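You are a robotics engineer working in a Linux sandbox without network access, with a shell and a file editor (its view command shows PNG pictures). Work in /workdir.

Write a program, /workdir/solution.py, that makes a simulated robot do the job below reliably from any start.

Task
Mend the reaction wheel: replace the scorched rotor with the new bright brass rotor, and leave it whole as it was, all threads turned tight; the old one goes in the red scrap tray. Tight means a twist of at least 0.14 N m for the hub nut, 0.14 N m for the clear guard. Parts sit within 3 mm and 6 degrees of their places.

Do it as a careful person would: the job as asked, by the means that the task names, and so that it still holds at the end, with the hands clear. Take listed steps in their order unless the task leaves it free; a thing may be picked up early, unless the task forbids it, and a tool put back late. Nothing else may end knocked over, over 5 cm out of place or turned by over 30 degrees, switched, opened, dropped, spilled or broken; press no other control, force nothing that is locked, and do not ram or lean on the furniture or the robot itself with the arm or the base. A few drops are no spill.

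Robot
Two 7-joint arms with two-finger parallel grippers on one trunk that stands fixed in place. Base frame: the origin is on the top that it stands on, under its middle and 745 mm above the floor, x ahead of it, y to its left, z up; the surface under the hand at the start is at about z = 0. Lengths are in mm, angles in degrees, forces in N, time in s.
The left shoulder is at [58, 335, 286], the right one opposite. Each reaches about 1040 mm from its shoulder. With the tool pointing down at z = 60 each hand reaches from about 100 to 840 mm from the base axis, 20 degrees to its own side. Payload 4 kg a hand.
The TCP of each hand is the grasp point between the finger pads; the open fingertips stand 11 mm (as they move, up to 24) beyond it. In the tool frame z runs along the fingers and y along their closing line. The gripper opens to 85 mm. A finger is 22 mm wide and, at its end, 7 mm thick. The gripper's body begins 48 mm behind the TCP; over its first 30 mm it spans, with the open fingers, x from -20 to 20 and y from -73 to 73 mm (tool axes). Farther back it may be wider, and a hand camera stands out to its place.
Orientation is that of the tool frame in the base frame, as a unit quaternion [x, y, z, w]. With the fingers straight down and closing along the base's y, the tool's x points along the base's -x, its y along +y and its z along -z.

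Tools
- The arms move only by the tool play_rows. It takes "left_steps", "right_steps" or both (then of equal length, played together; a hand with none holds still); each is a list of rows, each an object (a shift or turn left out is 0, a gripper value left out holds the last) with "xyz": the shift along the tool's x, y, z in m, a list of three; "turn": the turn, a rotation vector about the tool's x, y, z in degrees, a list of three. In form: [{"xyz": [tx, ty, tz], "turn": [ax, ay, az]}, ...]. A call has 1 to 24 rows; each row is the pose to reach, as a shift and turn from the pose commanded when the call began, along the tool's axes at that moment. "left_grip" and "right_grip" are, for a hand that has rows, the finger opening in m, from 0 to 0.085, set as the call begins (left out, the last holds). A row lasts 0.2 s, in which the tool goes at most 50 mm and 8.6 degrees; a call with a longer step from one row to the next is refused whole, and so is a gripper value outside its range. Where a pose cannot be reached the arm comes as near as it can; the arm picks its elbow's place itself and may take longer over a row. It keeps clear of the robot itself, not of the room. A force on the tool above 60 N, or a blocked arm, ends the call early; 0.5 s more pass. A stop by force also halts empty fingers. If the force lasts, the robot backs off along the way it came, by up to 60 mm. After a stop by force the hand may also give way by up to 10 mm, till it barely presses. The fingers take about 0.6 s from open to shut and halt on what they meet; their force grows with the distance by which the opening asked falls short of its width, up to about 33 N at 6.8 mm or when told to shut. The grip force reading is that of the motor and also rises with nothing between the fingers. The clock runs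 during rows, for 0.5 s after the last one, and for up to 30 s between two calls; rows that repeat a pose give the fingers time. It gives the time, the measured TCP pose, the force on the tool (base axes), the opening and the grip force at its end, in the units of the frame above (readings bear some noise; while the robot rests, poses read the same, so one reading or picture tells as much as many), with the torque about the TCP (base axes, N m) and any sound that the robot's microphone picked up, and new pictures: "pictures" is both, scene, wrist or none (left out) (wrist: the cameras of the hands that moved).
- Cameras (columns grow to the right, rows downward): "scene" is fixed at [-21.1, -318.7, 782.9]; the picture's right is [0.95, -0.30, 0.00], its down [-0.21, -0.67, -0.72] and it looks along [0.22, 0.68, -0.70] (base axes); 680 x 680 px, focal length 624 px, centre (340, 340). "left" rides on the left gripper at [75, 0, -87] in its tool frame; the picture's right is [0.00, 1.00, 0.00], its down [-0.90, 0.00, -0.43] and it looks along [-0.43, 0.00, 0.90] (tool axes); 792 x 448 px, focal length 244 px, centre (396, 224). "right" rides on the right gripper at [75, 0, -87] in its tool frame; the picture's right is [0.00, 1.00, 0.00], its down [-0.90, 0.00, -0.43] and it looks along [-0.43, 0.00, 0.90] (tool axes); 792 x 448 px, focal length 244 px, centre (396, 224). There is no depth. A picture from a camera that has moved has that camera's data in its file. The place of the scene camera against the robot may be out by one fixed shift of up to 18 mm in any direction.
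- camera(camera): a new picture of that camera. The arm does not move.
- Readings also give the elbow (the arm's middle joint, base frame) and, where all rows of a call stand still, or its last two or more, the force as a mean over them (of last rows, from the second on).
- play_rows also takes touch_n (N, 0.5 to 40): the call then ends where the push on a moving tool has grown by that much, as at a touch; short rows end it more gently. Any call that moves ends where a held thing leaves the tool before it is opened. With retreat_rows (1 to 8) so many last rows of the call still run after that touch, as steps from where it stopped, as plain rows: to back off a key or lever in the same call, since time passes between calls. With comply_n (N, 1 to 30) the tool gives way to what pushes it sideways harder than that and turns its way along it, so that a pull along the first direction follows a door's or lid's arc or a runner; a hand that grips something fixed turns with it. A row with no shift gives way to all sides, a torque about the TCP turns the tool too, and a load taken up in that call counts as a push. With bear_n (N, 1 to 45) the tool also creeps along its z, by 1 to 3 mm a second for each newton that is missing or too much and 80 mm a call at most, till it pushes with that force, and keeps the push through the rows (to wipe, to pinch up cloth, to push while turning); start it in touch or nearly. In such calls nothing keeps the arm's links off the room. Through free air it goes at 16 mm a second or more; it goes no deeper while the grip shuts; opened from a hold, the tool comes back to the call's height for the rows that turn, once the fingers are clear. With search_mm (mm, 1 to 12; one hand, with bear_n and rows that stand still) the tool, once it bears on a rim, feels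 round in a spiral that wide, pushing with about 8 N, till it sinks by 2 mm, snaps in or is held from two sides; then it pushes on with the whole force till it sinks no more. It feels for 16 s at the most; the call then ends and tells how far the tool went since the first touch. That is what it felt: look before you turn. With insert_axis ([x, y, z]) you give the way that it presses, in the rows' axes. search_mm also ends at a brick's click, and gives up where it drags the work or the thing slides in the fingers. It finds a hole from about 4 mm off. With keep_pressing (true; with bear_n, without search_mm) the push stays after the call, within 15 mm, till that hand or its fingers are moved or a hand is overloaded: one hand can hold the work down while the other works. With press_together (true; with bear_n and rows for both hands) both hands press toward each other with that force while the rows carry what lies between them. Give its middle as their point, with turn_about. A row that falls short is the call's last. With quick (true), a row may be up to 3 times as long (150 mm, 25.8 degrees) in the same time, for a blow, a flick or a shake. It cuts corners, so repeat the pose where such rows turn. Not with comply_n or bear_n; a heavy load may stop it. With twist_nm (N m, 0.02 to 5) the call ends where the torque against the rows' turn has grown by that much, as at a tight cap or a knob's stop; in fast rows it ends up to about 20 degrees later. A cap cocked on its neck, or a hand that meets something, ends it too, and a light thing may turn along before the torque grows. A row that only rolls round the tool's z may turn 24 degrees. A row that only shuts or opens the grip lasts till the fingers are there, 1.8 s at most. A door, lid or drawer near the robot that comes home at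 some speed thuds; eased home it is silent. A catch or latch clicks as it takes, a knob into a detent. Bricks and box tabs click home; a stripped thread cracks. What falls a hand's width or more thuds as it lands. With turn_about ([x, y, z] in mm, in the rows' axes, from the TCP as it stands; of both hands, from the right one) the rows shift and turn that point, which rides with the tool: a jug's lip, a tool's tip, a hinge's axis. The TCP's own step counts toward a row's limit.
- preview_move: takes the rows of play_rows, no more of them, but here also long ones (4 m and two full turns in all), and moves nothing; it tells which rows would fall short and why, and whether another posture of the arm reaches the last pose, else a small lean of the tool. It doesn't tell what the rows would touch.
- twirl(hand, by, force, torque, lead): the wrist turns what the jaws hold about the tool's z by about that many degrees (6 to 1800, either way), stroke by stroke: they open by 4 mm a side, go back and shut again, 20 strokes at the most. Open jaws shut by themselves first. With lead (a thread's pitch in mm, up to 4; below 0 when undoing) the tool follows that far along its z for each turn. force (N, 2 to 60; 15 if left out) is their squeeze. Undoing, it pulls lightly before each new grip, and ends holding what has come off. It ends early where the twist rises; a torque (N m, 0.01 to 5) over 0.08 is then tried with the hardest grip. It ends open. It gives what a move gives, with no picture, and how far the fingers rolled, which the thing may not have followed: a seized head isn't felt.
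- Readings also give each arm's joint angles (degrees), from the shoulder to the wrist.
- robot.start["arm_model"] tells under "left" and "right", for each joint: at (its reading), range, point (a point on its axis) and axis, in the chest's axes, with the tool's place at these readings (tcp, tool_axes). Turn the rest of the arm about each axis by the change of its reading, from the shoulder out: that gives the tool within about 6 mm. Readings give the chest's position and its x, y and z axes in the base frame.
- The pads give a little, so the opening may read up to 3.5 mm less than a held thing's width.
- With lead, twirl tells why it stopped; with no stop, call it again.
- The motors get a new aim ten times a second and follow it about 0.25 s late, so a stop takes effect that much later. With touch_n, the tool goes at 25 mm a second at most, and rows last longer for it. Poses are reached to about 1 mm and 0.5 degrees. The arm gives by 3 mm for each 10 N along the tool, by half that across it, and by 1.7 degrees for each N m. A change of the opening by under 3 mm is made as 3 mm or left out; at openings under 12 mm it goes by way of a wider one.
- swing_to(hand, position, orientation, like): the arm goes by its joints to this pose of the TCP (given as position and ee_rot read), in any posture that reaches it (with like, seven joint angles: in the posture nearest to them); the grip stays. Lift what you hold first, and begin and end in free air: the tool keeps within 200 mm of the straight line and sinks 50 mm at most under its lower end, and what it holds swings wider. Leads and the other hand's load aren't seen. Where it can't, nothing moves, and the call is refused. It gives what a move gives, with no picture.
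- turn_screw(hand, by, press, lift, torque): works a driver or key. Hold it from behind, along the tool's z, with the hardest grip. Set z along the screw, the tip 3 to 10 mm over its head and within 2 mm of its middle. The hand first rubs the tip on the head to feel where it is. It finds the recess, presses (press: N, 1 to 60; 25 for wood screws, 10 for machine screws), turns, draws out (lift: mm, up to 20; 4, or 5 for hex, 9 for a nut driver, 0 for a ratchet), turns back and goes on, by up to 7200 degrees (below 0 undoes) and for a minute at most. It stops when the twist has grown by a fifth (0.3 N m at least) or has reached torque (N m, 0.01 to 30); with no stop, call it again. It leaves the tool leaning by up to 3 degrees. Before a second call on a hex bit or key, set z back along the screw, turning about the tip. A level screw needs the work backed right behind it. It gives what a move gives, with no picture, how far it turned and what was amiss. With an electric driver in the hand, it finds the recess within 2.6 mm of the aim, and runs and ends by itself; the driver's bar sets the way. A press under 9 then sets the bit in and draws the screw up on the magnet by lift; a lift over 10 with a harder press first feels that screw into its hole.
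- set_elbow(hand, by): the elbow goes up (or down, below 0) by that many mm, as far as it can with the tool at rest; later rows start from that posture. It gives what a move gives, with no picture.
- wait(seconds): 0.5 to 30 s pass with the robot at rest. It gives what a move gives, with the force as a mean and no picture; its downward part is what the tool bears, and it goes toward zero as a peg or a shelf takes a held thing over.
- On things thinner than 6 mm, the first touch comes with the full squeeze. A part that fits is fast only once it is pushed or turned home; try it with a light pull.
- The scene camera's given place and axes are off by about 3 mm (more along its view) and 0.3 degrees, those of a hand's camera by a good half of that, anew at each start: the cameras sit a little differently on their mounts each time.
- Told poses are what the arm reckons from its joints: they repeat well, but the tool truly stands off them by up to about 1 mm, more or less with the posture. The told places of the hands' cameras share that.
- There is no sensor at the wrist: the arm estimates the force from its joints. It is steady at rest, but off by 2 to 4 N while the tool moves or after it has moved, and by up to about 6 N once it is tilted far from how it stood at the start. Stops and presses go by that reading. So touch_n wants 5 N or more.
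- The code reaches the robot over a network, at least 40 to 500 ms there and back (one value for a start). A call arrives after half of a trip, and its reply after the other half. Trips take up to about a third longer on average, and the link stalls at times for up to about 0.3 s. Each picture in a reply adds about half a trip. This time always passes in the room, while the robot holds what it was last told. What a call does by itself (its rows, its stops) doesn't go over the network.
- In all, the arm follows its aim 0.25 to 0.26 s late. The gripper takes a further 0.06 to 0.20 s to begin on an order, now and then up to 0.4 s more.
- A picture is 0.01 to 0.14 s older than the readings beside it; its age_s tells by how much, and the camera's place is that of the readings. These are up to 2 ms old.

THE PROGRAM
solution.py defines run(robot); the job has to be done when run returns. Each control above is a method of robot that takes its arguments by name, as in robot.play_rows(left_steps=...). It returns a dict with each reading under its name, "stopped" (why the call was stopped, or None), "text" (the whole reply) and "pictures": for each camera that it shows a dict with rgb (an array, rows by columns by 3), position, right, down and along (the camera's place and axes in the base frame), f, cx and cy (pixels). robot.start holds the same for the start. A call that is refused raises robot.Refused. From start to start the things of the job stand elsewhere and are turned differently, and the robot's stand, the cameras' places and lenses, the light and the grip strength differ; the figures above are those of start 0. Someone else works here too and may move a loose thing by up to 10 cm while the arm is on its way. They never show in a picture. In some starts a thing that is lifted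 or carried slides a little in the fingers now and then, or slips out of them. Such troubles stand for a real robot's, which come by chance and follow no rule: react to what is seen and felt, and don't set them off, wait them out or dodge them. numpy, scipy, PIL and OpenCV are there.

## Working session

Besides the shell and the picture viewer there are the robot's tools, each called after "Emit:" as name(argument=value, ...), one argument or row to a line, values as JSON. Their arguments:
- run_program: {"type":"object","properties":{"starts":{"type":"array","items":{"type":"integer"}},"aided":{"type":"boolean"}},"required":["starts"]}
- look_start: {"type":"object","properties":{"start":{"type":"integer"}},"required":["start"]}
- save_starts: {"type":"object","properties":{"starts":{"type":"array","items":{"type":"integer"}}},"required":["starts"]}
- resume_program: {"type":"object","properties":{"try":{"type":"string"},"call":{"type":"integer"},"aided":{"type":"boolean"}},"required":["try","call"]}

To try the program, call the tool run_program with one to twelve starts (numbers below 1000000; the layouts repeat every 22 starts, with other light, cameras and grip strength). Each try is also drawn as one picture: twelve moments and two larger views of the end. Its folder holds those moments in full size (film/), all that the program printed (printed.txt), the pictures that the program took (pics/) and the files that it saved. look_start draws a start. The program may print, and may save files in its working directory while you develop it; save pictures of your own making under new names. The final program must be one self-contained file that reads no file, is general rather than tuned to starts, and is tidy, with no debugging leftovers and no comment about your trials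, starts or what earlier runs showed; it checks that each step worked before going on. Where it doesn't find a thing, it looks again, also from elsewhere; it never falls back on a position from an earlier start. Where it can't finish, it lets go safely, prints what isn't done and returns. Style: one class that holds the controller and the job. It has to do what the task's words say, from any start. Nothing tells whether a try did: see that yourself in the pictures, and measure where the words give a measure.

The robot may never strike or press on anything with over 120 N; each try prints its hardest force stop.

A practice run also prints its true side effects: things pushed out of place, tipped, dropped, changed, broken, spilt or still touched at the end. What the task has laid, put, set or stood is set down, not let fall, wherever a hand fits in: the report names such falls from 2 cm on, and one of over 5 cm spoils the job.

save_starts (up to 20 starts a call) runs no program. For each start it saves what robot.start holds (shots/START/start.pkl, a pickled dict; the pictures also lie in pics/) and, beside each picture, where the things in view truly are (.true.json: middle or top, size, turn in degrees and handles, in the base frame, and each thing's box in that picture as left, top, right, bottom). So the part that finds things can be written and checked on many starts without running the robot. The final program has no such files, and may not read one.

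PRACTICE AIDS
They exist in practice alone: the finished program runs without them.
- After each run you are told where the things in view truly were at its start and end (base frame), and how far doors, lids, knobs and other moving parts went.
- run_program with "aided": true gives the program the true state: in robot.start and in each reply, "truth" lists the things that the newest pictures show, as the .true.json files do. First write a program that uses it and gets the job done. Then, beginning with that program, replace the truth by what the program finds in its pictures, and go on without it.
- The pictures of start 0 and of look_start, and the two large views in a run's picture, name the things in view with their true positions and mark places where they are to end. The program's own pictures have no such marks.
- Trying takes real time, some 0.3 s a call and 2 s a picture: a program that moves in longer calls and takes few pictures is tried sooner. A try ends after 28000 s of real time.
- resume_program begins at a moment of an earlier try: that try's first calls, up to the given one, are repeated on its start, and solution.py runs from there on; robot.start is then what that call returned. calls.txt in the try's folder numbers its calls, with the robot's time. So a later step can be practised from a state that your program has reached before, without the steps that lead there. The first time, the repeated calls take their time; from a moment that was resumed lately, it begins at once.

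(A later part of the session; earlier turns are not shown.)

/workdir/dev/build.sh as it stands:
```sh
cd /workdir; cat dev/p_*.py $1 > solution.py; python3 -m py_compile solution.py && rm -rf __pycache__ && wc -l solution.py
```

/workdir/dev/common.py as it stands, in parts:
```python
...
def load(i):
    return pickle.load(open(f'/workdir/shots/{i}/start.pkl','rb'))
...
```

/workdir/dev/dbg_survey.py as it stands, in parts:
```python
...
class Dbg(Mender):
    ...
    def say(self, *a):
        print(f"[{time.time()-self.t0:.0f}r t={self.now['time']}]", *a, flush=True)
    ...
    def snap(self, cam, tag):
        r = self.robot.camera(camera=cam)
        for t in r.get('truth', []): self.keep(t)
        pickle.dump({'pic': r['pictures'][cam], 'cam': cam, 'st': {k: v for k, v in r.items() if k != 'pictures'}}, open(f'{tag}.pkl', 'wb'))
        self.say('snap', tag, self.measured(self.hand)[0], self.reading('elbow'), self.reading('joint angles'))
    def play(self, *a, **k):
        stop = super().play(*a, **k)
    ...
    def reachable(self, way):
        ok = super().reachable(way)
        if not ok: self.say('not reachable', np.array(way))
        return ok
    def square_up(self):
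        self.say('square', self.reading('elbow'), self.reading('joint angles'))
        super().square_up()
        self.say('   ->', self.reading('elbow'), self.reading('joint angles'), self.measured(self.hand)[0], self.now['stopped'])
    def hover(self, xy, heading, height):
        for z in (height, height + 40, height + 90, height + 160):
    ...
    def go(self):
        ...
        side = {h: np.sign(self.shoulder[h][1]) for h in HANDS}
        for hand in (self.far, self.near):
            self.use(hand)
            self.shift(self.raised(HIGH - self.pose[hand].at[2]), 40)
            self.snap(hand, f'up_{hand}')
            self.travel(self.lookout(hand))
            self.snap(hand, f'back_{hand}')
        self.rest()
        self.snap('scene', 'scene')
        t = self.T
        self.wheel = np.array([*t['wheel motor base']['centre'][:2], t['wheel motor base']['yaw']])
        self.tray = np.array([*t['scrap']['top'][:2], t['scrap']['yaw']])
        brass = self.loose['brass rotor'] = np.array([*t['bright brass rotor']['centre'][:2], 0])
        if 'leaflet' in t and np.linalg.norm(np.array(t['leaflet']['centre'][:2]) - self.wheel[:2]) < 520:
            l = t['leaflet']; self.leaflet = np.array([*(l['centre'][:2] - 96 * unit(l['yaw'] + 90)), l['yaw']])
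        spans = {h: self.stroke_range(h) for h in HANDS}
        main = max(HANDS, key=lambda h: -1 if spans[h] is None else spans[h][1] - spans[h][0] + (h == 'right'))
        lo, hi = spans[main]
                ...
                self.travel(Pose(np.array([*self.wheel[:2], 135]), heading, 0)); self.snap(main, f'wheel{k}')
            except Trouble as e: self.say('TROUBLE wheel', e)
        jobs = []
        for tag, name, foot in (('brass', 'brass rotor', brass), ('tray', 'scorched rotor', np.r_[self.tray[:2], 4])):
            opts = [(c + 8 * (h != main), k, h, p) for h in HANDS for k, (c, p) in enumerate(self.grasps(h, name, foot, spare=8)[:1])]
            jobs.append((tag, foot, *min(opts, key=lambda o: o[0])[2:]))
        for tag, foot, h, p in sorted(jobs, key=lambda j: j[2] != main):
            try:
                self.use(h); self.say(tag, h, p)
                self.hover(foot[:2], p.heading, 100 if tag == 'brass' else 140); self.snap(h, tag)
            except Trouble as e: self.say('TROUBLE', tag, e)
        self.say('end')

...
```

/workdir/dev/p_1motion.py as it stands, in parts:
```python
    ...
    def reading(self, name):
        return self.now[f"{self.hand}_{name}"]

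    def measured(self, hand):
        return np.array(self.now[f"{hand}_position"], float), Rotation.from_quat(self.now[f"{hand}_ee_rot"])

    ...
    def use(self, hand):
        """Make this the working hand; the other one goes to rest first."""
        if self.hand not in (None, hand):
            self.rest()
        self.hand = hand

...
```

Emit:
run_program(
  starts=[0,1,3,10],
  aided=true,
)

```text
start 0: the program ran to its end; ended at 45 s after 36 calls; force stops 0; side effects: none; picture: runs/013_start0/film.png
truly, at the start (base frame, mm): wheel motor base middle [189.0, 367.0, 34.0], turned -99.0 degrees; bright brass rotor middle [166.0, 67.0, 8.0], turned 88.0 degrees; encoder disc middle [189.0, 367.0, 52.0], turned -99.0 degrees; hub nut middle [189.0, 367.0, 65.0], turned -99.0 degrees; clear guard middle [189.0, 367.0, 55.0], turned -99.0 degrees; scorched rotor middle [189.0, 367.0, 38.0], turned -99.0 degrees; scrap top [75.0, 195.0, 4.0], turned 14.0 degrees; leaflet middle [402.0, 346.0, 133.0], turned -82.0 degrees; bronze filter middle [355.0, -305.0, 22.0], turned -90.0 degrees; microfibre cloth middle [450.0, 1049.0, 223.0], its own corners [[610.0, 1223.0, 223.0], [287.0, 1208.0, 224.0], [296.0, 885.0, 223.0], [618.0, 900.0, 225.0]], 100% lying open
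truly, at the end (base frame, mm): wheel motor base middle [189.0, 367.0, 34.0], turned -99.0 degrees; bright brass rotor middle [166.0, 67.0, 8.0], turned 88.0 degrees; encoder disc middle [189.0, 367.0, 52.0], turned -99.0 degrees; hub nut middle [189.0, 367.0, 65.0], turned -99.0 degrees; clear guard middle [189.0, 367.0, 55.0], turned -99.0 degrees; scorched rotor middle [189.0, 367.0, 38.0], turned -99.0 degrees; scrap top [75.0, 195.0, 4.0], turned 14.0 degrees; red scrap tray middle [75.0, 195.0, 15.0], turned 14.0 degrees; leaflet middle [402.0, 346.0, 133.0], turned -82.0 degrees
[3r t=1.1] snap up_right [376.    8.1 400.6] [167.0, -226.0, 678.9] [46.2, 20.7, -0.8, 63.7, 0.2, 95.4, 133.0]
[14r t=8.2] snap back_right [ 229.9 -250.5  401. ] [-58.0, -371.8, 688.0] [17.1, -17.2, -4.7, 103.0, -1.3, 94.4, -21.9]
[18r t=9.8] snap up_left [438.4 610.8 399.9] [205.1, 402.9, 673.8] [-24.5, 22.4, 20.8, 62.3, -7.8, 96.5, -137.0]
[30r t=16.6] snap back_left [230.9 249.5 399.9] [-53.9, 382.1, 687.9] [22.0, -17.2, -1.8, 103.2, -0.5, 94.0, -23.7]
[35r t=20.3] square [-17.2, 335.9, 700.0] [-3.2, -11.3, 74.2, 91.5, 10.6, 91.8, -12.6]
[41r t=24.9]    -> [51.9, 324.9, 707.1] [-71.1, -1.3, 19.1, 90.8, 0.3, 90.4, 0.3] [ 58.5 639.2 399.6] None
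[43r t=24.9] snap scene [ 58.5 639.2 399.6] [51.9, 324.9, 707.1] [-71.1, -1.3, 19.1, 90.8, 0.3, 90.4, 0.3]
[43r t=24.9] main right -20.47470226214574 129.52529773785426 leaflet [306.9 332.6 -82. ]
[51r t=29.8] snap wheel0 [188.3 366.7 134. ] [148.9, 55.0, 431.0] [77.8, 70.1, -11.9, 18.1, 11.0, 92.2, -101.7]
[59r t=33.2] snap wheel1 [189.1 366.9 135.3] [153.0, 55.9, 426.1] [77.3, 70.7, -17.0, 16.9, 16.1, 93.1, -27.5]
[60r t=33.2] not reachable [[ 79.5 709.  135.  -25.    0. ]
 [ 79.5 709.  135.   50.    0. ]]
[61r t=33.2] not reachable [[ 79.5 709.  135.  -25.    0. ]
 [ 79.5 709.  135.  -25.    0. ]
 [ 79.5 709.  135.   50.    0. ]
 [ 79.5 709.  135.   50.    0. ]]
[66r t=35.6] not reachable [[ 79.5 709.  135.  -25.    0. ]
 [ 79.5 709.  135.   50.    0. ]]
[66r t=35.6] not reachable [[ 79.5 709.  135.  -25.    0. ]
 [ 79.5 709.  135.  -25.    0. ]
 [ 79.5 709.  135.   50.    0. ]
 [ 79.5 709.  135.   50.    0. ]]
[69r t=36.8] not reachable [[ 79.5 709.  135.  -25.    0. ]
 [ 79.5 709.  135.   50.    0. ]]
[70r t=36.8] not reachable [[ 79.5 709.  135.  -25.    0. ]
 [ 79.5 709.  135.  -25.    0. ]
 [ 79.5 709.  135.   50.    0. ]
 [ 79.5 709.  135.   50.    0. ]]
[70r t=36.8] TROUBLE wheel there is no clear way to [189. 367. 135.]
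[70r t=36.8] brass right Pose(at=array([166. ,  67. ,  21.6]), heading=np.float64(75.07127630529), lean=0)
[77r t=40.7] snap brass [146.1  -5.8  99.5] [160.9, -185.0, 668.2] [57.2, 25.2, -23.0, 123.5, 17.0, 34.1, -17.4]
[77r t=40.7] tray right Pose(at=array([ 75. , 195. ,  25.6]), heading=np.float64(-51.62505366641001), lean=0)
[86r t=45.3] snap tray [ 74.8 195.2 140.4] [40.9, -70.0, 616.0] [95.4, 38.2, 12.0, 84.4, -8.6, 58.4, -133.1]
[86r t=45.3] end

start 1: the program ran to its end; ended at 58 s after 34 calls; force stops 0; side effects: none; picture: runs/013_start1/film.png
truly, at the start (base frame, mm): wheel motor base middle [249.0, 186.0, 34.0], turned -112.0 degrees; bright brass rotor middle [29.0, 200.0, 8.0], turned 84.0 degrees; encoder disc middle [249.0, 186.0, 52.0], turned -112.0 degrees; hub nut middle [249.0, 186.0, 65.0], turned -112.0 degrees; clear guard middle [249.0, 186.0, 55.0], turned -112.0 degrees; scorched rotor middle [249.0, 186.0, 38.0], turned -112.0 degrees; scrap top [371.0, 427.0, 4.0], turned -118.0 degrees; leaflet middle [383.0, -12.0, 133.0], turned -126.0 degrees; red scrap tray middle [371.0, 427.0, 15.0], turned -118.0 degrees
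truly, at the end (base frame, mm): wheel motor base middle [249.0, 186.0, 34.0], turned -112.0 degrees; bright brass rotor middle [29.0, 200.0, 8.0], turned 84.0 degrees; encoder disc middle [249.0, 186.0, 52.0], turned -112.0 degrees; hub nut middle [249.0, 186.0, 65.0], turned -112.0 degrees; clear guard middle [249.0, 186.0, 55.0], turned -112.0 degrees; scorched rotor middle [249.0, 186.0, 38.0], turned -112.0 degrees; scrap top [371.0, 427.0, 4.0], turned -118.0 degrees; red scrap tray middle [371.0, 427.0, 15.0], turned -118.0 degrees; leaflet middle [383.0, -12.0, 133.0], turned -126.0 degrees
[4r t=1.1] snap up_right [371.9  50.8 400.4] [180.0, -195.1, 666.0] [50.2, 25.4, -0.6, 56.6, 0.2, 97.9, 129.2]
[16r t=9.1] snap back_right [ 229.7 -250.   400.3] [-55.2, -383.1, 686.9] [22.2, -17.4, -1.8, 103.3, -0.4, 94.0, -23.6]
[20r t=10.5] snap up_left [363.6 516.6 400.4] [100.1, 344.0, 704.1] [-10.7, 5.4, 24.0, 84.0, -2.2, 91.0, -145.5]
[33r t=18.4] snap back_left [229.6 250.4 400. ] [-35.1, 418.1, 686.1] [40.3, -18.0, 9.5, 103.6, 2.9, 94.3, -30.9]
[39r t=23.1] square [-127.9, 391.8, 657.1] [15.6, -28.8, 67.9, 91.6, 26.8, 98.9, -35.8]
[45r t=28.7]    -> [53.9, 324.0, 707.0] [-81.1, -1.1, 9.0, 90.7, 0.3, 90.1, 0.3] [ 59.3 639.6 399.2] None
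[48r t=28.7] snap scene [ 59.3 639.6 399.2] [53.9, 324.0, 707.0] [-81.1, -1.1, 9.0, 90.7, 0.3, 90.1, 0.3]
[48r t=28.7] main right -5.116725168455517 144.8832748315445 leaflet [ 305.3   44.4 -126. ]
[56r t=33.5] snap wheel0 [249.8 185.7 133.2] [199.1, -82.0, 596.1] [61.9, 42.6, -14.2, 78.2, 11.1, 60.8, -83.2]
[65r t=37.6] snap wheel1 [249.1 186.2 135.8] [245.9, -95.7, 583.0] [52.8, 45.6, -32.0, 77.8, 25.2, 63.7, -18.3]
[73r t=41.8] snap wheel2 [249.  185.8 135.1] [295.1, -107.1, 554.0] [44.9, 51.1, -49.8, 77.9, 39.6, 68.7, 46.9]
[73r t=41.8] brass right Pose(at=array([ 29. , 200. ,  21.6]), heading=np.float64(143.34744868110147), lean=0)
[79r t=45.1] snap brass [ 88.6 154.9  99.9] [226.9, -73.0, 574.0] [58.3, 47.3, -48.1, 93.9, 40.1, 57.7, 24.0]
[87r t=50.9] square [-76.9, -315.0, 683.0] [-8.4, -18.8, -19.4, 102.9, -6.3, 94.9, -10.6]
[91r t=53.4]    -> [-54.1, -385.0, 687.1] [23.4, -17.5, -0.6, 103.3, -0.4, 94.2, -24.0] [ 229.3 -250.6  400.8] None
[91r t=53.4] tray left Pose(at=array([371. , 427. ,  25.6]), heading=np.float64(-2.6774507933757796), lean=0)
[99r t=57.5] snap tray [296.7 429.5 141.7] [110.0, 384.1, 699.9] [-42.9, 10.4, -21.8, 133.1, 5.5, 37.4, 19.7]
[99r t=57.5] end

start 3: the program ran to its end; ended at 59 s after 35 calls; force stops 0; side effects: none; picture: runs/013_start3/film.png
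truly, at the start (base frame, mm): wheel motor base middle [247.0, 320.0, 34.0], turned -174.0 degrees; bright brass rotor middle [78.0, 194.0, 8.0], turned 75.0 degrees; encoder disc middle [247.0, 320.0, 52.0], turned -174.0 degrees; hub nut middle [247.0, 320.0, 65.0], turned -174.0 degrees; clear guard middle [247.0, 320.0, 55.0], turned -174.0 degrees; scorched rotor middle [247.0, 320.0, 38.0], turned -174.0 degrees; scrap top [340.0, 503.0, 4.0], turned -132.0 degrees; leaflet middle [365.0, 101.0, 133.0], turned -144.0 degrees; red scrap tray middle [340.0, 503.0, 15.0], turned -132.0 degrees
truly, at the end (base frame, mm): wheel motor base middle [247.0, 320.0, 34.0], turned -174.0 degrees; bright brass rotor middle [78.0, 194.0, 8.0], turned 75.0 degrees; encoder disc middle [247.0, 320.0, 52.0], turned -174.0 degrees; hub nut middle [247.0, 320.0, 65.0], turned -174.0 degrees; clear guard middle [247.0, 320.0, 55.0], turned -174.0 degrees; scorched rotor middle [247.0, 320.0, 38.0], turned -174.0 degrees; scrap top [340.0, 503.0, 4.0], turned -132.0 degrees; red scrap tray middle [340.0, 503.0, 15.0], turned -132.0 degrees; leaflet middle [365.0, 101.0, 133.0], turned -144.0 degrees
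[3r t=1.2] snap up_right [375.4  10.5 400. ] [166.9, -224.1, 679.1] [46.6, 21.0, -0.7, 63.4, 0.2, 95.5, 132.8]
[16r t=8.5] snap back_right [ 229.7 -250.3  400.1] [-58.9, -373.1, 687.2] [17.3, -17.3, -4.4, 103.2, -1.4, 94.2, -21.7]
[21r t=10.5] snap up_left [411.  511.8 400.3] [152.0, 332.0, 696.0] [2.8, 12.1, 39.7, 78.0, -7.7, 92.5, -144.1]
[32r t=17.7] snap back_left [229.7 250.3 400. ] [-5.1, 459.9, 681.2] [61.1, -20.5, 21.0, 104.1, 7.3, 94.8, -40.8]
[37r t=21.7] square [-160.8, 432.0, 628.9] [22.7, -36.2, 62.9, 91.4, 33.0, 104.5, -46.0]
[45r t=27.5]    -> [54.0, 325.0, 707.1] [-83.5, -0.8, 6.5, 90.1, 0.2, 90.7, 0.2] [ 60.4 639.9 401. ] None
[47r t=27.5] snap scene [ 60.4 639.9 401. ] [54.0, 325.0, 707.1] [-83.5, -0.8, 6.5, 90.1, 0.2, 90.7, 0.2]
[47r t=27.5] main right -1.04543715707905 148.95456284292095 leaflet [ 308.6  178.7 -144. ]
[57r t=33.3] snap wheel0 [245.6 319.4 133.2] [207.8, 11.2, 482.0] [67.5, 62.5, -23.8, 37.8, 21.2, 82.7, -82.9]
[64r t=37.0] snap wheel1 [247.2 319.8 135.9] [225.2, 7.1, 475.9] [64.8, 63.6, -33.8, 38.1, 30.1, 83.6, -11.0]
[72r t=40.6] snap wheel2 [247.  320.1 134.8] [241.1, 6.9, 461.2] [62.9, 66.1, -44.8, 36.8, 40.1, 86.6, 61.2]
[72r t=40.6] brass right Pose(at=array([ 78. , 194. ,  21.6]), heading=np.float64(28.033348010829926), lean=0)
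[85r t=48.0] snap brass [ 10.9 158.8  99.8] [92.0, -67.0, 613.0] [84.3, 39.3, -18.1, 93.7, 15.2, 49.4, -80.7]
[93r t=53.3] square [-32.9, -418.9, 687.0] [41.2, -17.9, 10.5, 103.7, 2.9, 94.1, -31.2]
[96r t=55.0]    -> [-49.0, -391.1, 688.0] [26.8, -17.3, 1.6, 103.5, 0.2, 93.9, -25.4] [ 231. -250.  399.] None
[96r t=55.0] tray left Pose(at=array([340. , 503. ,  25.6]), heading=np.float64(-18.260248895498105), lean=0)
[104r t=59.1] snap tray [269.4 526.8 140.3] [100.1, 423.1, 694.1] [-63.4, 14.3, -23.6, 128.4, 9.0, 38.7, 51.5]
[104r t=59.1] end

start 10: the program ran to its end; ended at 46 s after 33 calls; force stops 0; side effects: none; picture: runs/013_start10/film.png
truly, at the start (base frame, mm): wheel motor base middle [1.0, -583.0, 34.0], turned 104.0 degrees; bright brass rotor middle [239.0, -321.0, 8.0], turned 146.0 degrees; encoder disc middle [1.0, -583.0, 52.0], turned 104.0 degrees; clear guard middle [1.0, -583.0, 55.0], turned 104.0 degrees; scorched rotor middle [1.0, -583.0, 38.0], turned 104.0 degrees; scrap top [161.0, -551.0, 4.0], turned 83.0 degrees; red scrap tray middle [161.0, -551.0, 15.0], turned 83.0 degrees
truly, at the end (base frame, mm): wheel motor base middle [1.0, -583.0, 34.0], turned 104.0 degrees; bright brass rotor middle [239.0, -321.0, 8.0], turned 146.0 degrees; encoder disc middle [1.0, -583.0, 52.0], turned 104.0 degrees; clear guard middle [1.0, -583.0, 55.0], turned 104.0 degrees; scorched rotor middle [1.0, -583.0, 38.0], turned 104.0 degrees; scrap top [161.0, -551.0, 4.0], turned 83.0 degrees; red scrap tray middle [161.0, -551.0, 15.0], turned 83.0 degrees
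[3r t=1.3] snap up_left [454.1 -67.9 399.8] [271.0, 169.1, 612.0] [38.5, 39.4, -21.7, 34.4, 14.3, 107.6, 128.8]
[16r t=8.7] snap back_left [229.9 250.2 400.3] [-80.1, 298.1, 681.1] [-15.1, -19.6, -23.1, 102.8, -7.7, 95.2, -7.4]
[19r t=10.0] snap up_right [ 447.7 -512.3  400.3] [189.1, -332.9, 686.0] [1.6, 17.3, 39.8, 71.9, -11.1, 94.4, -144.0]
[30r t=16.8] snap back_right [ 230.2 -250.2  399.5] [-7.9, -451.1, 683.0] [58.2, -19.6, 19.9, 103.8, 6.5, 94.9, -38.7]
[34r t=20.5] square [-169.2, -441.9, 621.1] [24.0, -38.0, 62.1, 91.4, 34.0, 105.6, -47.8]
[42r t=26.2]    -> [54.0, -325.9, 707.0] [-81.9, -0.8, 8.4, 90.4, 0.1, 90.5, 0.4] [  58.8 -639.6  399.2] None
[44r t=26.2] snap scene [  58.8 -639.6  399.2] [54.0, -325.9, 707.0] [-81.9, -0.8, 8.4, 90.4, 0.1, 90.5, 0.4]
[44r t=26.2] main right -178.12686301872736 -28.12686301872735 leaflet None
[51r t=30.0] snap wheel0 [   2.  -582.4  134.9] [58.9, -408.0, 699.0] [-86.8, 10.3, 18.8, 134.4, -5.6, 36.0, -68.6]
[59r t=33.4] snap wheel1 [   0.9 -584.3  134.7] [41.0, -404.9, 699.2] [-100.5, 10.5, 3.4, 133.8, -1.2, 35.7, 1.6]
[66r t=37.0] snap wheel2 [   0.4 -583.5  135.1] [23.0, -400.0, 698.9] [-113.8, 11.0, -11.6, 133.3, 3.5, 36.0, 71.3]
[66r t=37.0] tray right Pose(at=array([ 163.2, -552. ,   27.2]), heading=np.float64(-25.438955914913038), lean=-10)
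[71r t=39.0] snap tray [  93.1 -518.5  139.7] [52.1, -347.1, 706.1] [-98.4, 2.8, -18.9, 142.2, 1.9, 36.1, 52.7]
[76r t=42.2] square [55.1, -324.8, 707.1] [-101.0, -0.4, -10.4, 89.8, -0.3, 90.4, 0.5]
[76r t=42.2]    -> [55.1, -324.8, 707.1] [-101.0, -0.4, -10.4, 89.8, -0.3, 90.4, 0.5] [  60.4 -640.1  400.5] None
[76r t=42.2] brass left Pose(at=array([ 239. , -321. ,   21.6]), heading=np.float64(-74.62579437149189), lean=0)
[83r t=46.4] snap brass [ 218.5 -248.1   99.7] [266.0, 44.0, 515.1] [55.4, 57.6, -43.7, 66.8, 38.4, 69.6, -23.4]
[83r t=46.4] end
```

```bash
cd /workdir && cat > dev/sheet.py <<'E'
import sys,pickle,glob,cv2,numpy as np
# sheet.py out cols files...
ims=[]
for f in sys.argv[3:]:
    im=pickle.load(open(f,'rb'))['pic']['rgb'][:,:,::-1] if f.endswith('pkl') else cv2.imread(f)
    if im.shape[:2]!=(448,792):
        k=min(448/im.shape[0],792/im.shape[1]);s=cv2.resize(im,None,fx=k,fy=k,interpolation=cv2.INTER_AREA);im=np.zeros((448,792,3),np.uint8);im[:s.shape[0],:s.shape[1]]=s
    im=np.ascontiguousarray(im);cv2.putText(im,f.split('runs/')[-1][:-4],(5,440),0,.6,(0,255,255),2);ims.append(im)
c=int(sys.argv[2])
while len(ims)%c: ims.append(ims[0]*0)
out=np.vstack([np.hstack(ims[k:k+c]) for k in range(0,len(ims),c)])
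if out.shape[1]>2000: out=cv2.resize(out,None,fx=2000/out.shape[1],fy=2000/out.shape[1],interpolation=cv2.INTER_AREA)
cv2.imwrite(sys.argv[1],out)
E
python3 dev/sheet.py tmp/s.png 2 runs/013_start10/{back_right,back_left,scene,wheel0,wheel1,wheel2,tray,brass}.pkl
```

```text
(no output)
```

View /workdir/tmp/s.png

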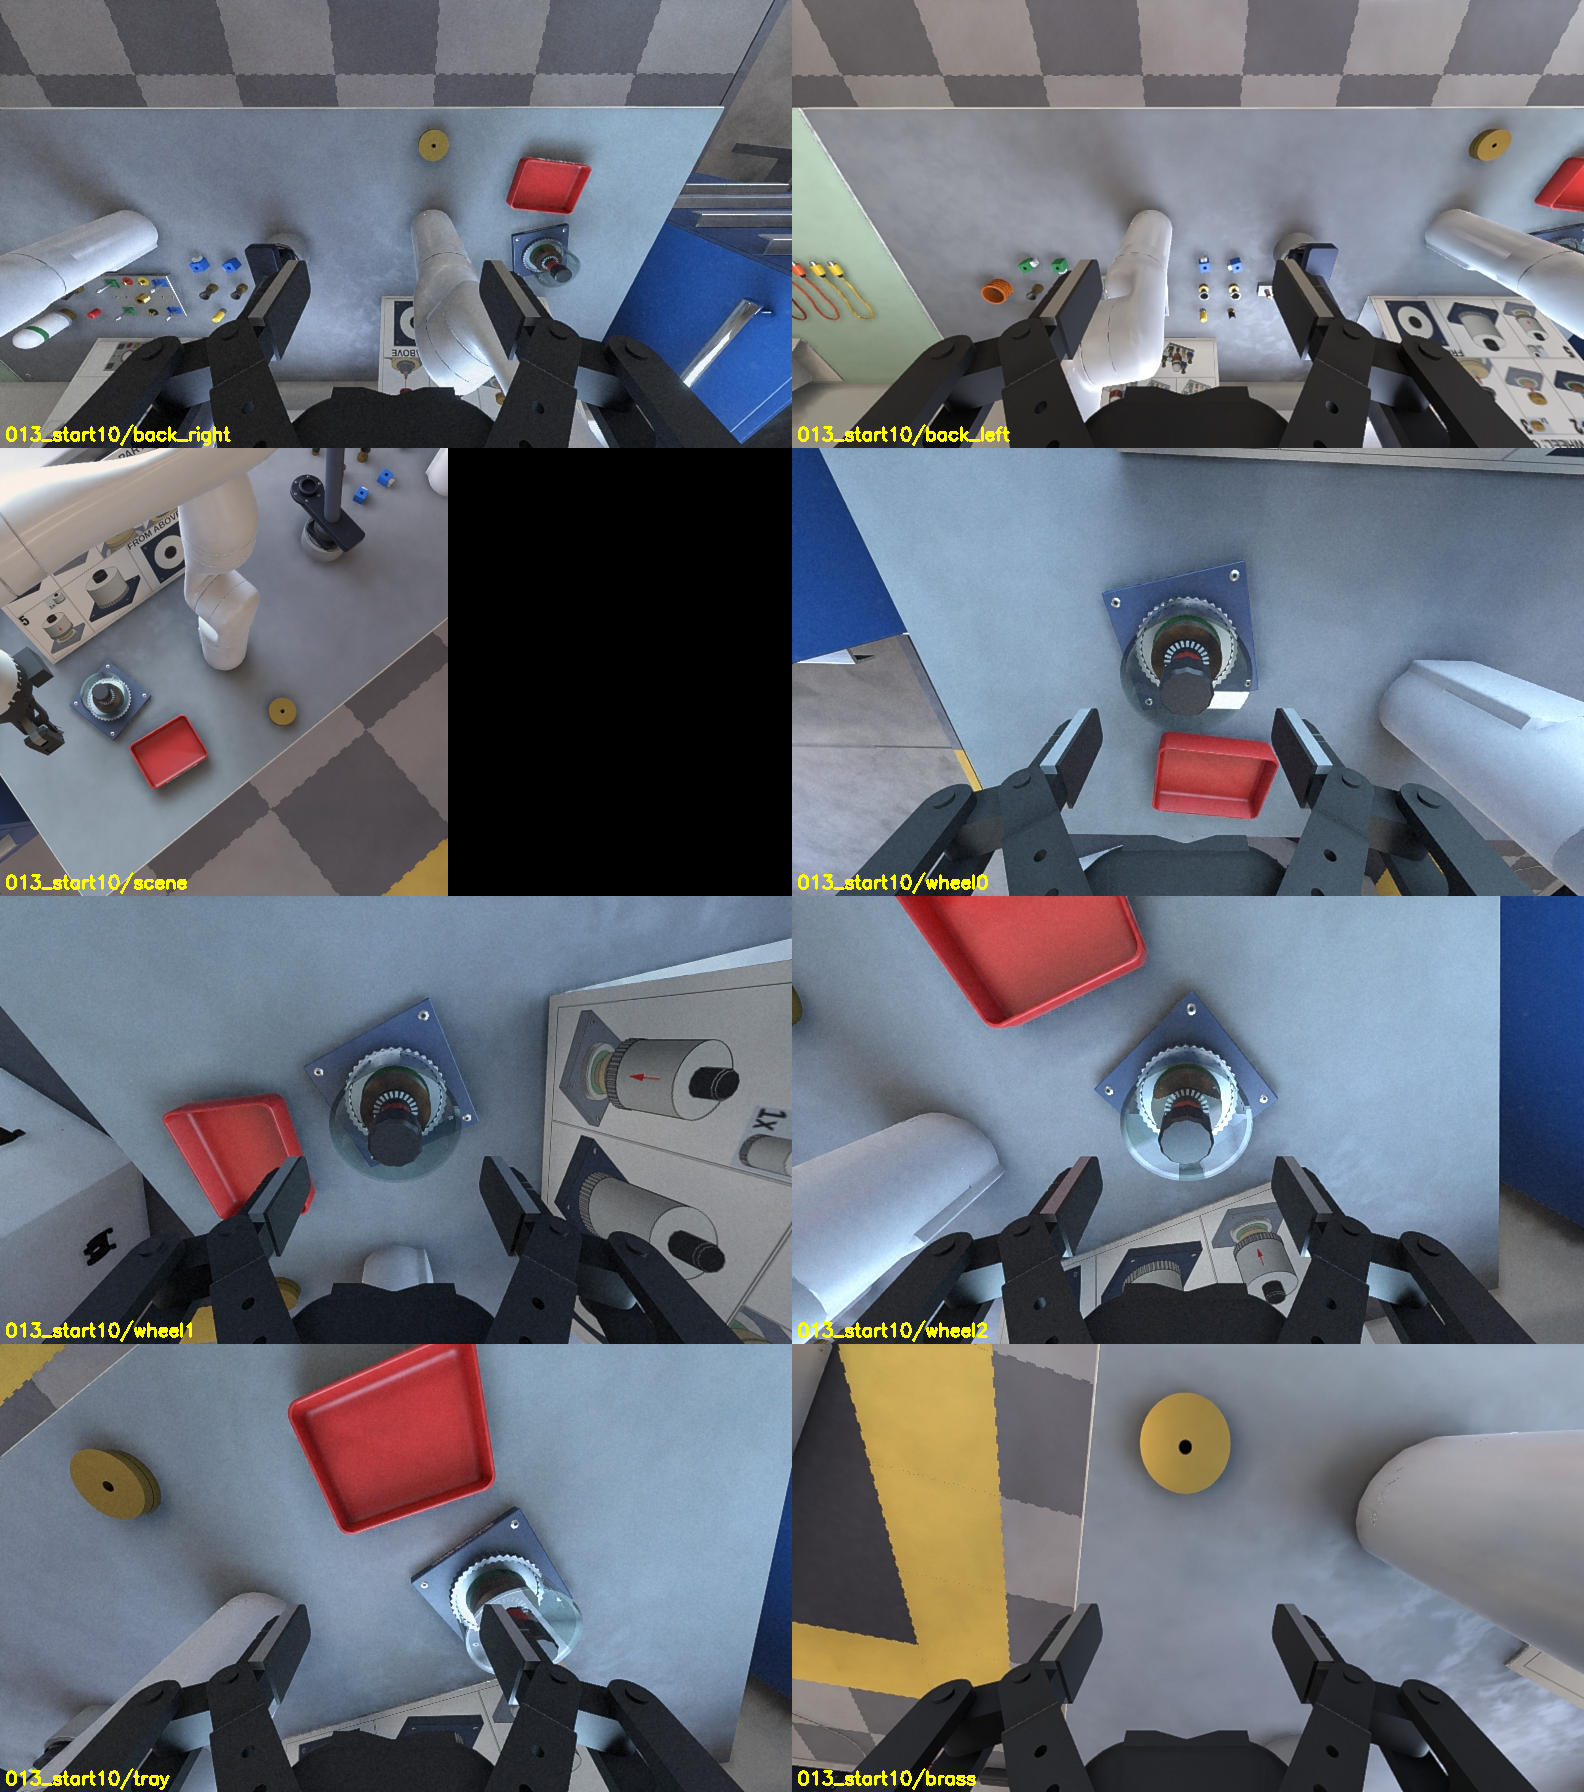

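```bash
cd /workdir && python3 - <<'E'
p='dev/dbg_survey.py';s=open(p).read()
s=s.replace("""        self.snap('scene', 'scene')
""","""        self.snap(self.near, 'rest')
        self.snap('scene', 'scene')
""")
s=s.replace("self.say('not reachable', np.array(way))","self.say('not reachable', way[-1])")
s=s.replace("""    def square_up(self):
        self.say('square', self.reading('elbow'), self.reading('joint angles'))
        super().square_up()
        self.say('   ->', self.reading('elbow'), self.reading('joint angles'), self.measured(self.hand)[0], self.now['stopped'])
""","")
s=s.replace("        self.say('snap', tag, self.measured(self.hand)[0], self.reading('elbow'), self.reading('joint angles'))\n","")
s=s.replace("self.use(h); self.say(tag, h, p)","self.use(h); self.say(tag, h, p.lean)")
open(p,'w').write(s)
E
sh dev/build.sh dev/dbg_survey.py
```

```text
507 solution.py
```

Emit:
run_program(
  starts=[2,4,5,6,7,8,9,11,12,13,14,15],
  aided=true,
)

```text
start 2: the program ran to its end; ended at 59 s after 36 calls; force stops 0; side effects: none; picture: runs/014_start2/film.png
truly, at the start (base frame, mm): wheel motor base middle [53.0, -179.0, 34.0], turned 92.0 degrees; bright brass rotor middle [170.0, -223.0, 8.0], turned -48.0 degrees; encoder disc middle [53.0, -179.0, 52.0], turned 92.0 degrees; hub nut middle [53.0, -179.0, 65.0], turned 92.0 degrees; clear guard middle [53.0, -179.0, 55.0], turned 92.0 degrees; scorched rotor middle [53.0, -179.0, 38.0], turned 92.0 degrees; scrap top [208.0, -478.0, 4.0], turned 67.0 degrees; red scrap tray middle [208.0, -478.0, 15.0], turned 67.0 degrees
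truly, at the end (base frame, mm): wheel motor base middle [53.0, -179.0, 34.0], turned 92.0 degrees; bright brass rotor middle [170.0, -223.0, 8.0], turned -48.0 degrees; encoder disc middle [53.0, -179.0, 52.0], turned 92.0 degrees; hub nut middle [53.0, -179.0, 65.0], turned 92.0 degrees; clear guard middle [53.0, -179.0, 55.0], turned 92.0 degrees; scorched rotor middle [53.0, -179.0, 38.0], turned 92.0 degrees; scrap top [208.0, -478.0, 4.0], turned 67.0 degrees; red scrap tray middle [208.0, -478.0, 15.0], turned 67.0 degrees; leaflet middle [-242.0, -310.0, 133.0], turned 75.0 degrees
[60r t=28.1] main left -230.7988485355973 -140.7988485355973 leaflet None
[90r t=43.3] brass left 0
[106r t=55.4] tray right -10
[113r t=58.7] end

start 4: the program ran to its end; ended at 48 s after 32 calls; force stops 0; side effects: none; picture: runs/014_start4/film.png
truly, at the start (base frame, mm): wheel motor base middle [179.0, 140.0, 34.0], turned -119.0 degrees; bright brass rotor middle [11.0, 160.0, 8.0], turned 31.0 degrees; encoder disc middle [179.0, 140.0, 52.0], turned -119.0 degrees; clear guard middle [179.0, 140.0, 55.0], turned -119.0 degrees; scorched rotor middle [179.0, 140.0, 38.0], turned -119.0 degrees; scrap top [209.0, 342.0, 4.0], turned 133.0 degrees; leaflet middle [474.0, 152.0, 133.0], turned -74.0 degrees; bronze filter middle [355.0, -305.0, 22.0], turned -90.0 degrees; red scrap tray middle [209.0, 342.0, 15.0], turned 133.0 degrees
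truly, at the end (base frame, mm): wheel motor base middle [179.0, 140.0, 34.0], turned -119.0 degrees; bright brass rotor middle [11.0, 160.0, 8.0], turned 31.0 degrees; encoder disc middle [179.0, 140.0, 52.0], turned -119.0 degrees; hub nut middle [179.0, 140.0, 65.0], turned -119.0 degrees; clear guard middle [179.0, 140.0, 55.0], turned -119.0 degrees; scorched rotor middle [179.0, 140.0, 38.0], turned -119.0 degrees; scrap top [209.0, 342.0, 4.0], turned 133.0 degrees; red scrap tray middle [209.0, 342.0, 15.0], turned 133.0 degrees; leaflet middle [474.0, 152.0, 133.0], turned -74.0 degrees
[60r t=27.1] main right 0.7888825353945634 150.78888253539458 leaflet [381.7 125.5 -74. ]
[84r t=39.6] brass right 0
[91r t=43.2] tray right 0
[98r t=47.5] end

start 5: the program ran to its end; ended at 48 s after 33 calls; force stops 0; side effects: none; picture: runs/014_start5/film.png
truly, at the start (base frame, mm): wheel motor base middle [140.0, 85.0, 34.0], turned -70.0 degrees; bright brass rotor middle [55.0, 203.0, 8.0], turned -16.0 degrees; encoder disc middle [140.0, 85.0, 52.0], turned -70.0 degrees; clear guard middle [140.0, 85.0, 55.0], turned -70.0 degrees; scorched rotor middle [140.0, 85.0, 38.0], turned -70.0 degrees; scrap top [284.0, 310.0, 4.0], turned -105.0 degrees; leaflet middle [393.0, 18.0, 133.0], turned -132.0 degrees; red scrap tray middle [284.0, 310.0, 15.0], turned -105.0 degrees
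truly, at the end (base frame, mm): wheel motor base middle [140.0, 85.0, 34.0], turned -70.0 degrees; bright brass rotor middle [55.0, 203.0, 8.0], turned -16.0 degrees; encoder disc middle [140.0, 85.0, 52.0], turned -70.0 degrees; hub nut middle [140.0, 85.0, 65.0], turned -70.0 degrees; clear guard middle [140.0, 85.0, 55.0], turned -70.0 degrees; scorched rotor middle [140.0, 85.0, 38.0], turned -70.0 degrees; scrap top [284.0, 310.0, 4.0], turned -105.0 degrees; red scrap tray middle [284.0, 310.0, 15.0], turned -105.0 degrees; leaflet middle [393.0, 18.0, 133.0], turned -132.0 degrees
[59r t=27.0] main right 4.078129128169721 154.07812912816973 leaflet [ 321.7   82.2 -132. ]
[81r t=38.3] brass right 0
[87r t=40.9] tray right 0
[98r t=47.9] end

start 6: the program ran to its end; ended at 60 s after 35 calls; force stops 0; side effects: none; picture: runs/014_start6/film.png
truly, at the start (base frame, mm): wheel motor base middle [179.0, 223.0, 34.0], turned -168.0 degrees; bright brass rotor middle [8.0, 184.0, 8.0], turned 39.0 degrees; encoder disc middle [179.0, 223.0, 52.0], turned -168.0 degrees; hub nut middle [179.0, 223.0, 65.0], turned -168.0 degrees; clear guard middle [179.0, 223.0, 55.0], turned -168.0 degrees; scorched rotor middle [179.0, 223.0, 38.0], turned -168.0 degrees; scrap top [301.0, 400.0, 4.0], turned -159.0 degrees; leaflet middle [426.0, 6.0, 133.0], turned -121.0 degrees; red scrap tray middle [301.0, 400.0, 15.0], turned -159.0 degrees
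truly, at the end (base frame, mm): wheel motor base middle [179.0, 223.0, 34.0], turned -168.0 degrees; bright brass rotor middle [8.0, 184.0, 8.0], turned 39.0 degrees; encoder disc middle [179.0, 223.0, 52.0], turned -168.0 degrees; hub nut middle [179.0, 223.0, 65.0], turned -168.0 degrees; clear guard middle [179.0, 223.0, 55.0], turned -168.0 degrees; scorched rotor middle [179.0, 223.0, 38.0], turned -168.0 degrees; scrap top [301.0, 400.0, 4.0], turned -159.0 degrees; red scrap tray middle [301.0, 400.0, 15.0], turned -159.0 degrees
[54r t=28.8] main right -57.14214753121145 92.85785246878855 leaflet [ 343.7   55.4 -121. ]
[87r t=42.3] brass right 0
[109r t=54.4] tray left 0
[120r t=59.4] end

start 7: the program ran to its end; ended at 65 s after 33 calls; force stops 0; side effects: none; picture: runs/014_start7/film.png
truly, at the start (base frame, mm): wheel motor base middle [282.0, 233.0, 34.0], turned 171.0 degrees; bright brass rotor middle [171.0, 362.0, 8.0], turned 55.0 degrees; encoder disc middle [282.0, 233.0, 52.0], turned 171.0 degrees; hub nut middle [282.0, 233.0, 65.0], turned 171.0 degrees; clear guard middle [282.0, 233.0, 55.0], turned 171.0 degrees; scorched rotor middle [282.0, 233.0, 38.0], turned 171.0 degrees; scrap top [365.0, 411.0, 4.0], turned -149.0 degrees; leaflet middle [462.0, 51.0, 133.0], turned -142.0 degrees; red scrap tray middle [365.0, 411.0, 15.0], turned -149.0 degrees
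truly, at the end (base frame, mm): wheel motor base middle [282.0, 233.0, 34.0], turned 171.0 degrees; bright brass rotor middle [171.0, 362.0, 8.0], turned 55.0 degrees; encoder disc middle [282.0, 233.0, 52.0], turned 171.0 degrees; hub nut middle [282.0, 233.0, 65.0], turned 171.0 degrees; clear guard middle [282.0, 233.0, 55.0], turned 171.0 degrees; scorched rotor middle [282.0, 233.0, 38.0], turned 171.0 degrees; scrap top [365.0, 411.0, 4.0], turned -149.0 degrees; red scrap tray middle [365.0, 411.0, 15.0], turned -149.0 degrees; leaflet middle [462.0, 51.0, 133.0], turned -142.0 degrees
[65r t=30.2] main right -6.514783511033315 143.48521648896667 leaflet [ 402.9  126.6 -142. ]
[96r t=45.4] brass right -10
[96r t=45.4] TROUBLE brass no hover
[119r t=59.7] tray left 0
[129r t=64.8] end

start 8: the program ran to its end; ended at 58 s after 33 calls; force stops 0; side effects: none; picture: runs/014_start8/film.png
truly, at the start (base frame, mm): wheel motor base middle [258.0, 322.0, 34.0], turned -120.0 degrees; bright brass rotor middle [4.0, 240.0, 8.0], turned 62.0 degrees; encoder disc middle [258.0, 322.0, 52.0], turned -120.0 degrees; hub nut middle [258.0, 322.0, 65.0], turned -120.0 degrees; clear guard middle [258.0, 322.0, 55.0], turned -120.0 degrees; scorched rotor middle [258.0, 322.0, 38.0], turned -120.0 degrees; scrap top [337.0, 516.0, 4.0], turned -119.0 degrees; leaflet middle [370.0, 82.0, 133.0], turned -126.0 degrees; red scrap tray middle [337.0, 516.0, 15.0], turned -119.0 degrees
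truly, at the end (base frame, mm): wheel motor base middle [258.0, 322.0, 34.0], turned -120.0 degrees; bright brass rotor middle [4.0, 240.0, 8.0], turned 62.0 degrees; encoder disc middle [258.0, 322.0, 52.0], turned -120.0 degrees; hub nut middle [258.0, 322.0, 65.0], turned -120.0 degrees; clear guard middle [258.0, 322.0, 55.0], turned -120.0 degrees; scorched rotor middle [258.0, 322.0, 38.0], turned -120.0 degrees; scrap top [337.0, 516.0, 4.0], turned -119.0 degrees; red scrap tray middle [337.0, 516.0, 15.0], turned -119.0 degrees
[58r t=27.0] main right -1.9005835916080684 148.09941640839193 leaflet [ 292.3  138.4 -126. ]
[89r t=41.4] brass right -10
[89r t=41.4] TROUBLE brass no hover
[109r t=53.4] tray left 0
[117r t=57.5] end

start 9: the program ran to its end; ended at 77 s after 36 calls; force stops 0; side effects: none; picture: runs/014_start9/film.png
truly, at the start (base frame, mm): wheel motor base middle [140.0, 21.0, 34.0], turned 98.0 degrees; bright brass rotor middle [278.0, 0.0, 8.0], turned 72.0 degrees; encoder disc middle [140.0, 21.0, 52.0], turned 98.0 degrees; clear guard middle [140.0, 21.0, 55.0], turned 98.0 degrees; scorched rotor middle [140.0, 21.0, 38.0], turned 98.0 degrees; scrap top [148.0, -182.0, 4.0], turned 93.0 degrees; red scrap tray middle [148.0, -182.0, 15.0], turned 93.0 degrees
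truly, at the end (base frame, mm): wheel motor base middle [140.0, 21.0, 34.0], turned 98.0 degrees; bright brass rotor middle [278.0, 0.0, 8.0], turned 72.0 degrees; encoder disc middle [140.0, 21.0, 52.0], turned 98.0 degrees; hub nut middle [140.0, 21.0, 65.0], turned 98.0 degrees; clear guard middle [140.0, 21.0, 55.0], turned 98.0 degrees; scorched rotor middle [140.0, 21.0, 38.0], turned 98.0 degrees; scrap top [148.0, -182.0, 4.0], turned 93.0 degrees; red scrap tray middle [148.0, -182.0, 15.0], turned 93.0 degrees; microfibre cloth middle [-199.0, -899.0, 223.0], its own corners [[-360.0, -1073.0, 223.0], [-37.0, -1058.0, 224.0], [-45.0, -735.0, 223.0], [-368.0, -750.0, 225.0]], 100% lying open; top tool chest drawer middle [-94.0, -900.0, 112.0], slid to 0.0 (shut 0.0, open 375.0)
truly, parts that move: top tool chest drawer slides from 0 (shut) to 375 (open) mm: 0 at the start, 0 to 0 on the way, 0 at the end
[69r t=32.5] main right 2.1759804191951417 152.17598041919513 leaflet None
[100r t=51.6] brass right 0
[126r t=70.1] tray left 0
[136r t=76.0] end

start 11: the program ran to its end; ended at 58 s after 35 calls; force stops 0; side effects: none; picture: runs/014_start11/film.png
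truly, at the start (base frame, mm): wheel motor base middle [261.0, 220.0, 34.0], turned -177.0 degrees; bright brass rotor middle [112.0, 146.0, 8.0], turned 42.0 degrees; encoder disc middle [261.0, 220.0, 52.0], turned -177.0 degrees; hub nut middle [261.0, 220.0, 65.0], turned -177.0 degrees; clear guard middle [261.0, 220.0, 55.0], turned -177.0 degrees; scorched rotor middle [261.0, 220.0, 38.0], turned -177.0 degrees; scrap top [354.0, 411.0, 4.0], turned -144.0 degrees; leaflet middle [519.0, 118.0, 133.0], turned -122.0 degrees; red scrap tray middle [354.0, 411.0, 15.0], turned -144.0 degrees
truly, at the end (base frame, mm): wheel motor base middle [261.0, 220.0, 34.0], turned -177.0 degrees; bright brass rotor middle [112.0, 146.0, 8.0], turned 42.0 degrees; encoder disc middle [261.0, 220.0, 52.0], turned -177.0 degrees; hub nut middle [261.0, 220.0, 65.0], turned -177.0 degrees; clear guard middle [261.0, 220.0, 55.0], turned -177.0 degrees; scorched rotor middle [261.0, 220.0, 38.0], turned -177.0 degrees; scrap top [354.0, 411.0, 4.0], turned -144.0 degrees; red scrap tray middle [354.0, 411.0, 15.0], turned -144.0 degrees; leaflet middle [519.0, 118.0, 133.0], turned -122.0 degrees
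[60r t=29.0] main right -5.08761040319969 144.91238959680032 leaflet [ 437.6  168.9 -122. ]
[88r t=42.5] brass right 0
[106r t=52.8] tray left 0
[115r t=57.4] end

start 12: the program ran to its end; ended at 54 s after 34 calls; force stops 0; side effects: none; picture: runs/014_start12/film.png
truly, at the start (base frame, mm): wheel motor base middle [265.0, 308.0, 34.0], turned -102.0 degrees; bright brass rotor middle [66.0, 172.0, 8.0], turned 22.0 degrees; encoder disc middle [265.0, 308.0, 52.0], turned -102.0 degrees; hub nut middle [265.0, 308.0, 65.0], turned -102.0 degrees; clear guard middle [265.0, 308.0, 55.0], turned -102.0 degrees; scorched rotor middle [265.0, 308.0, 38.0], turned -102.0 degrees; scrap top [276.0, 576.0, 4.0], turned -140.0 degrees; leaflet middle [472.0, 185.0, 133.0], turned -139.0 degrees; red scrap tray middle [276.0, 576.0, 15.0], turned -140.0 degrees
truly, at the end (base frame, mm): wheel motor base middle [265.0, 308.0, 34.0], turned -102.0 degrees; bright brass rotor middle [66.0, 172.0, 8.0], turned 22.0 degrees; encoder disc middle [265.0, 308.0, 52.0], turned -102.0 degrees; hub nut middle [265.0, 308.0, 65.0], turned -102.0 degrees; clear guard middle [265.0, 308.0, 55.0], turned -102.0 degrees; scorched rotor middle [265.0, 308.0, 38.0], turned -102.0 degrees; scrap top [276.0, 576.0, 4.0], turned -140.0 degrees; red scrap tray middle [276.0, 576.0, 15.0], turned -140.0 degrees; window sash middle [379.0, -474.0, 720.0], turned to 0.0 degrees (shut 0.0, open 80.0)
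truly, parts that move: window sash turns from 0 (shut) to 80 (open) degrees: 0 at the start, 0 to 0 on the way, 0 at the end
[52r t=26.4] main right -2.815690664357902 147.1843093356421 leaflet [ 409.   257.5 -139. ]
[81r t=39.8] brass right 0
[102r t=49.9] tray left 0
[114r t=54.2] end

start 13: the program ran to its end; ended at 53 s after 33 calls; force stops 0; side effects: none; picture: runs/014_start13/film.png
truly, at the start (base frame, mm): wheel motor base middle [6.0, -141.0, 34.0], turned 87.0 degrees; bright brass rotor middle [212.0, -161.0, 8.0], turned -111.0 degrees; encoder disc middle [6.0, -141.0, 52.0], turned 87.0 degrees; hub nut middle [6.0, -141.0, 65.0], turned 87.0 degrees; clear guard middle [6.0, -141.0, 55.0], turned 87.0 degrees; scorched rotor middle [6.0, -141.0, 38.0], turned 87.0 degrees; scrap top [233.0, -354.0, 4.0], turned 95.0 degrees; red scrap tray middle [233.0, -354.0, 15.0], turned 95.0 degrees
truly, at the end (base frame, mm): wheel motor base middle [6.0, -141.0, 34.0], turned 87.0 degrees; bright brass rotor middle [212.0, -161.0, 8.0], turned -111.0 degrees; encoder disc middle [6.0, -141.0, 52.0], turned 87.0 degrees; hub nut middle [6.0, -141.0, 65.0], turned 87.0 degrees; clear guard middle [6.0, -141.0, 55.0], turned 87.0 degrees; scorched rotor middle [6.0, -141.0, 38.0], turned 87.0 degrees; scrap top [233.0, -354.0, 4.0], turned 95.0 degrees; red scrap tray middle [233.0, -354.0, 15.0], turned 95.0 degrees; leaflet middle [-213.0, -208.0, 133.0], turned 99.0 degrees
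[53r t=28.9] main left -171.54314015342655 -21.54314015342655 leaflet None
[88r t=44.8] brass left 0
[97r t=48.6] tray left 0
[108r t=52.5] end

start 14: the program ran to its end; ended at 50 s after 34 calls; force stops 0; side effects: none; picture: runs/014_start14/film.png
truly, at the start (base frame, mm): wheel motor base middle [344.0, 312.0, 34.0], turned -105.0 degrees; bright brass rotor middle [40.0, 132.0, 8.0], turned -12.0 degrees; encoder disc middle [344.0, 312.0, 52.0], turned -105.0 degrees; hub nut middle [344.0, 312.0, 65.0], turned -105.0 degrees; clear guard middle [344.0, 312.0, 55.0], turned -105.0 degrees; scorched rotor middle [344.0, 312.0, 38.0], turned -105.0 degrees; scrap top [306.0, 542.0, 4.0], turned -125.0 degrees; leaflet middle [474.0, 79.0, 133.0], turned -134.0 degrees; red scrap tray middle [306.0, 542.0, 15.0], turned -125.0 degrees
truly, at the end (base frame, mm): wheel motor base middle [344.0, 312.0, 34.0], turned -105.0 degrees; bright brass rotor middle [40.0, 132.0, 8.0], turned -12.0 degrees; encoder disc middle [344.0, 312.0, 52.0], turned -105.0 degrees; hub nut middle [344.0, 312.0, 65.0], turned -105.0 degrees; clear guard middle [344.0, 312.0, 55.0], turned -105.0 degrees; scorched rotor middle [344.0, 312.0, 38.0], turned -105.0 degrees; scrap top [306.0, 542.0, 4.0], turned -125.0 degrees; red scrap tray middle [306.0, 542.0, 15.0], turned -125.0 degrees
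[49r t=22.0] main right -8.873812565915998 141.126187434084 leaflet [ 404.9  145.7 -134. ]
[78r t=35.2] brass right 0
[95r t=45.3] tray left 0
[106r t=49.3] end

start 15: the program ran to its end; ended at 51 s after 33 calls; force stops 0; side effects: none; picture: runs/014_start15/film.png
truly, at the start (base frame, mm): wheel motor base middle [330.0, 275.0, 34.0], turned -112.0 degrees; bright brass rotor middle [67.0, 192.0, 8.0], turned 27.0 degrees; encoder disc middle [330.0, 275.0, 52.0], turned -112.0 degrees; hub nut middle [330.0, 275.0, 65.0], turned -112.0 degrees; clear guard middle [330.0, 275.0, 55.0], turned -112.0 degrees; scorched rotor middle [330.0, 275.0, 38.0], turned -112.0 degrees; scrap top [218.0, 415.0, 4.0], turned -144.0 degrees; leaflet middle [501.0, 124.0, 133.0], turned -144.0 degrees; red scrap tray middle [218.0, 415.0, 15.0], turned -144.0 degrees
truly, at the end (base frame, mm): wheel motor base middle [330.0, 275.0, 34.0], turned -112.0 degrees; bright brass rotor middle [67.0, 192.0, 8.0], turned 27.0 degrees; encoder disc middle [330.0, 275.0, 52.0], turned -112.0 degrees; hub nut middle [330.0, 275.0, 65.0], turned -112.0 degrees; clear guard middle [330.0, 275.0, 55.0], turned -112.0 degrees; scorched rotor middle [330.0, 275.0, 38.0], turned -112.0 degrees; scrap top [218.0, 415.0, 4.0], turned -144.0 degrees; red scrap tray middle [218.0, 415.0, 15.0], turned -144.0 degrees; leaflet middle [501.0, 124.0, 133.0], turned -144.0 degrees
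truly, parts that move: window handle turns from 0 (shut) to 90 (open) degrees: 0 at the start, 0 to 0 on the way, 0 at the end
[47r t=25.0] main right -9.06172135424626 140.93827864575374 leaflet [ 444.6  201.7 -144. ]
[76r t=37.7] brass right 0
[93r t=44.6] tray right 10
[107r t=50.7] end
```

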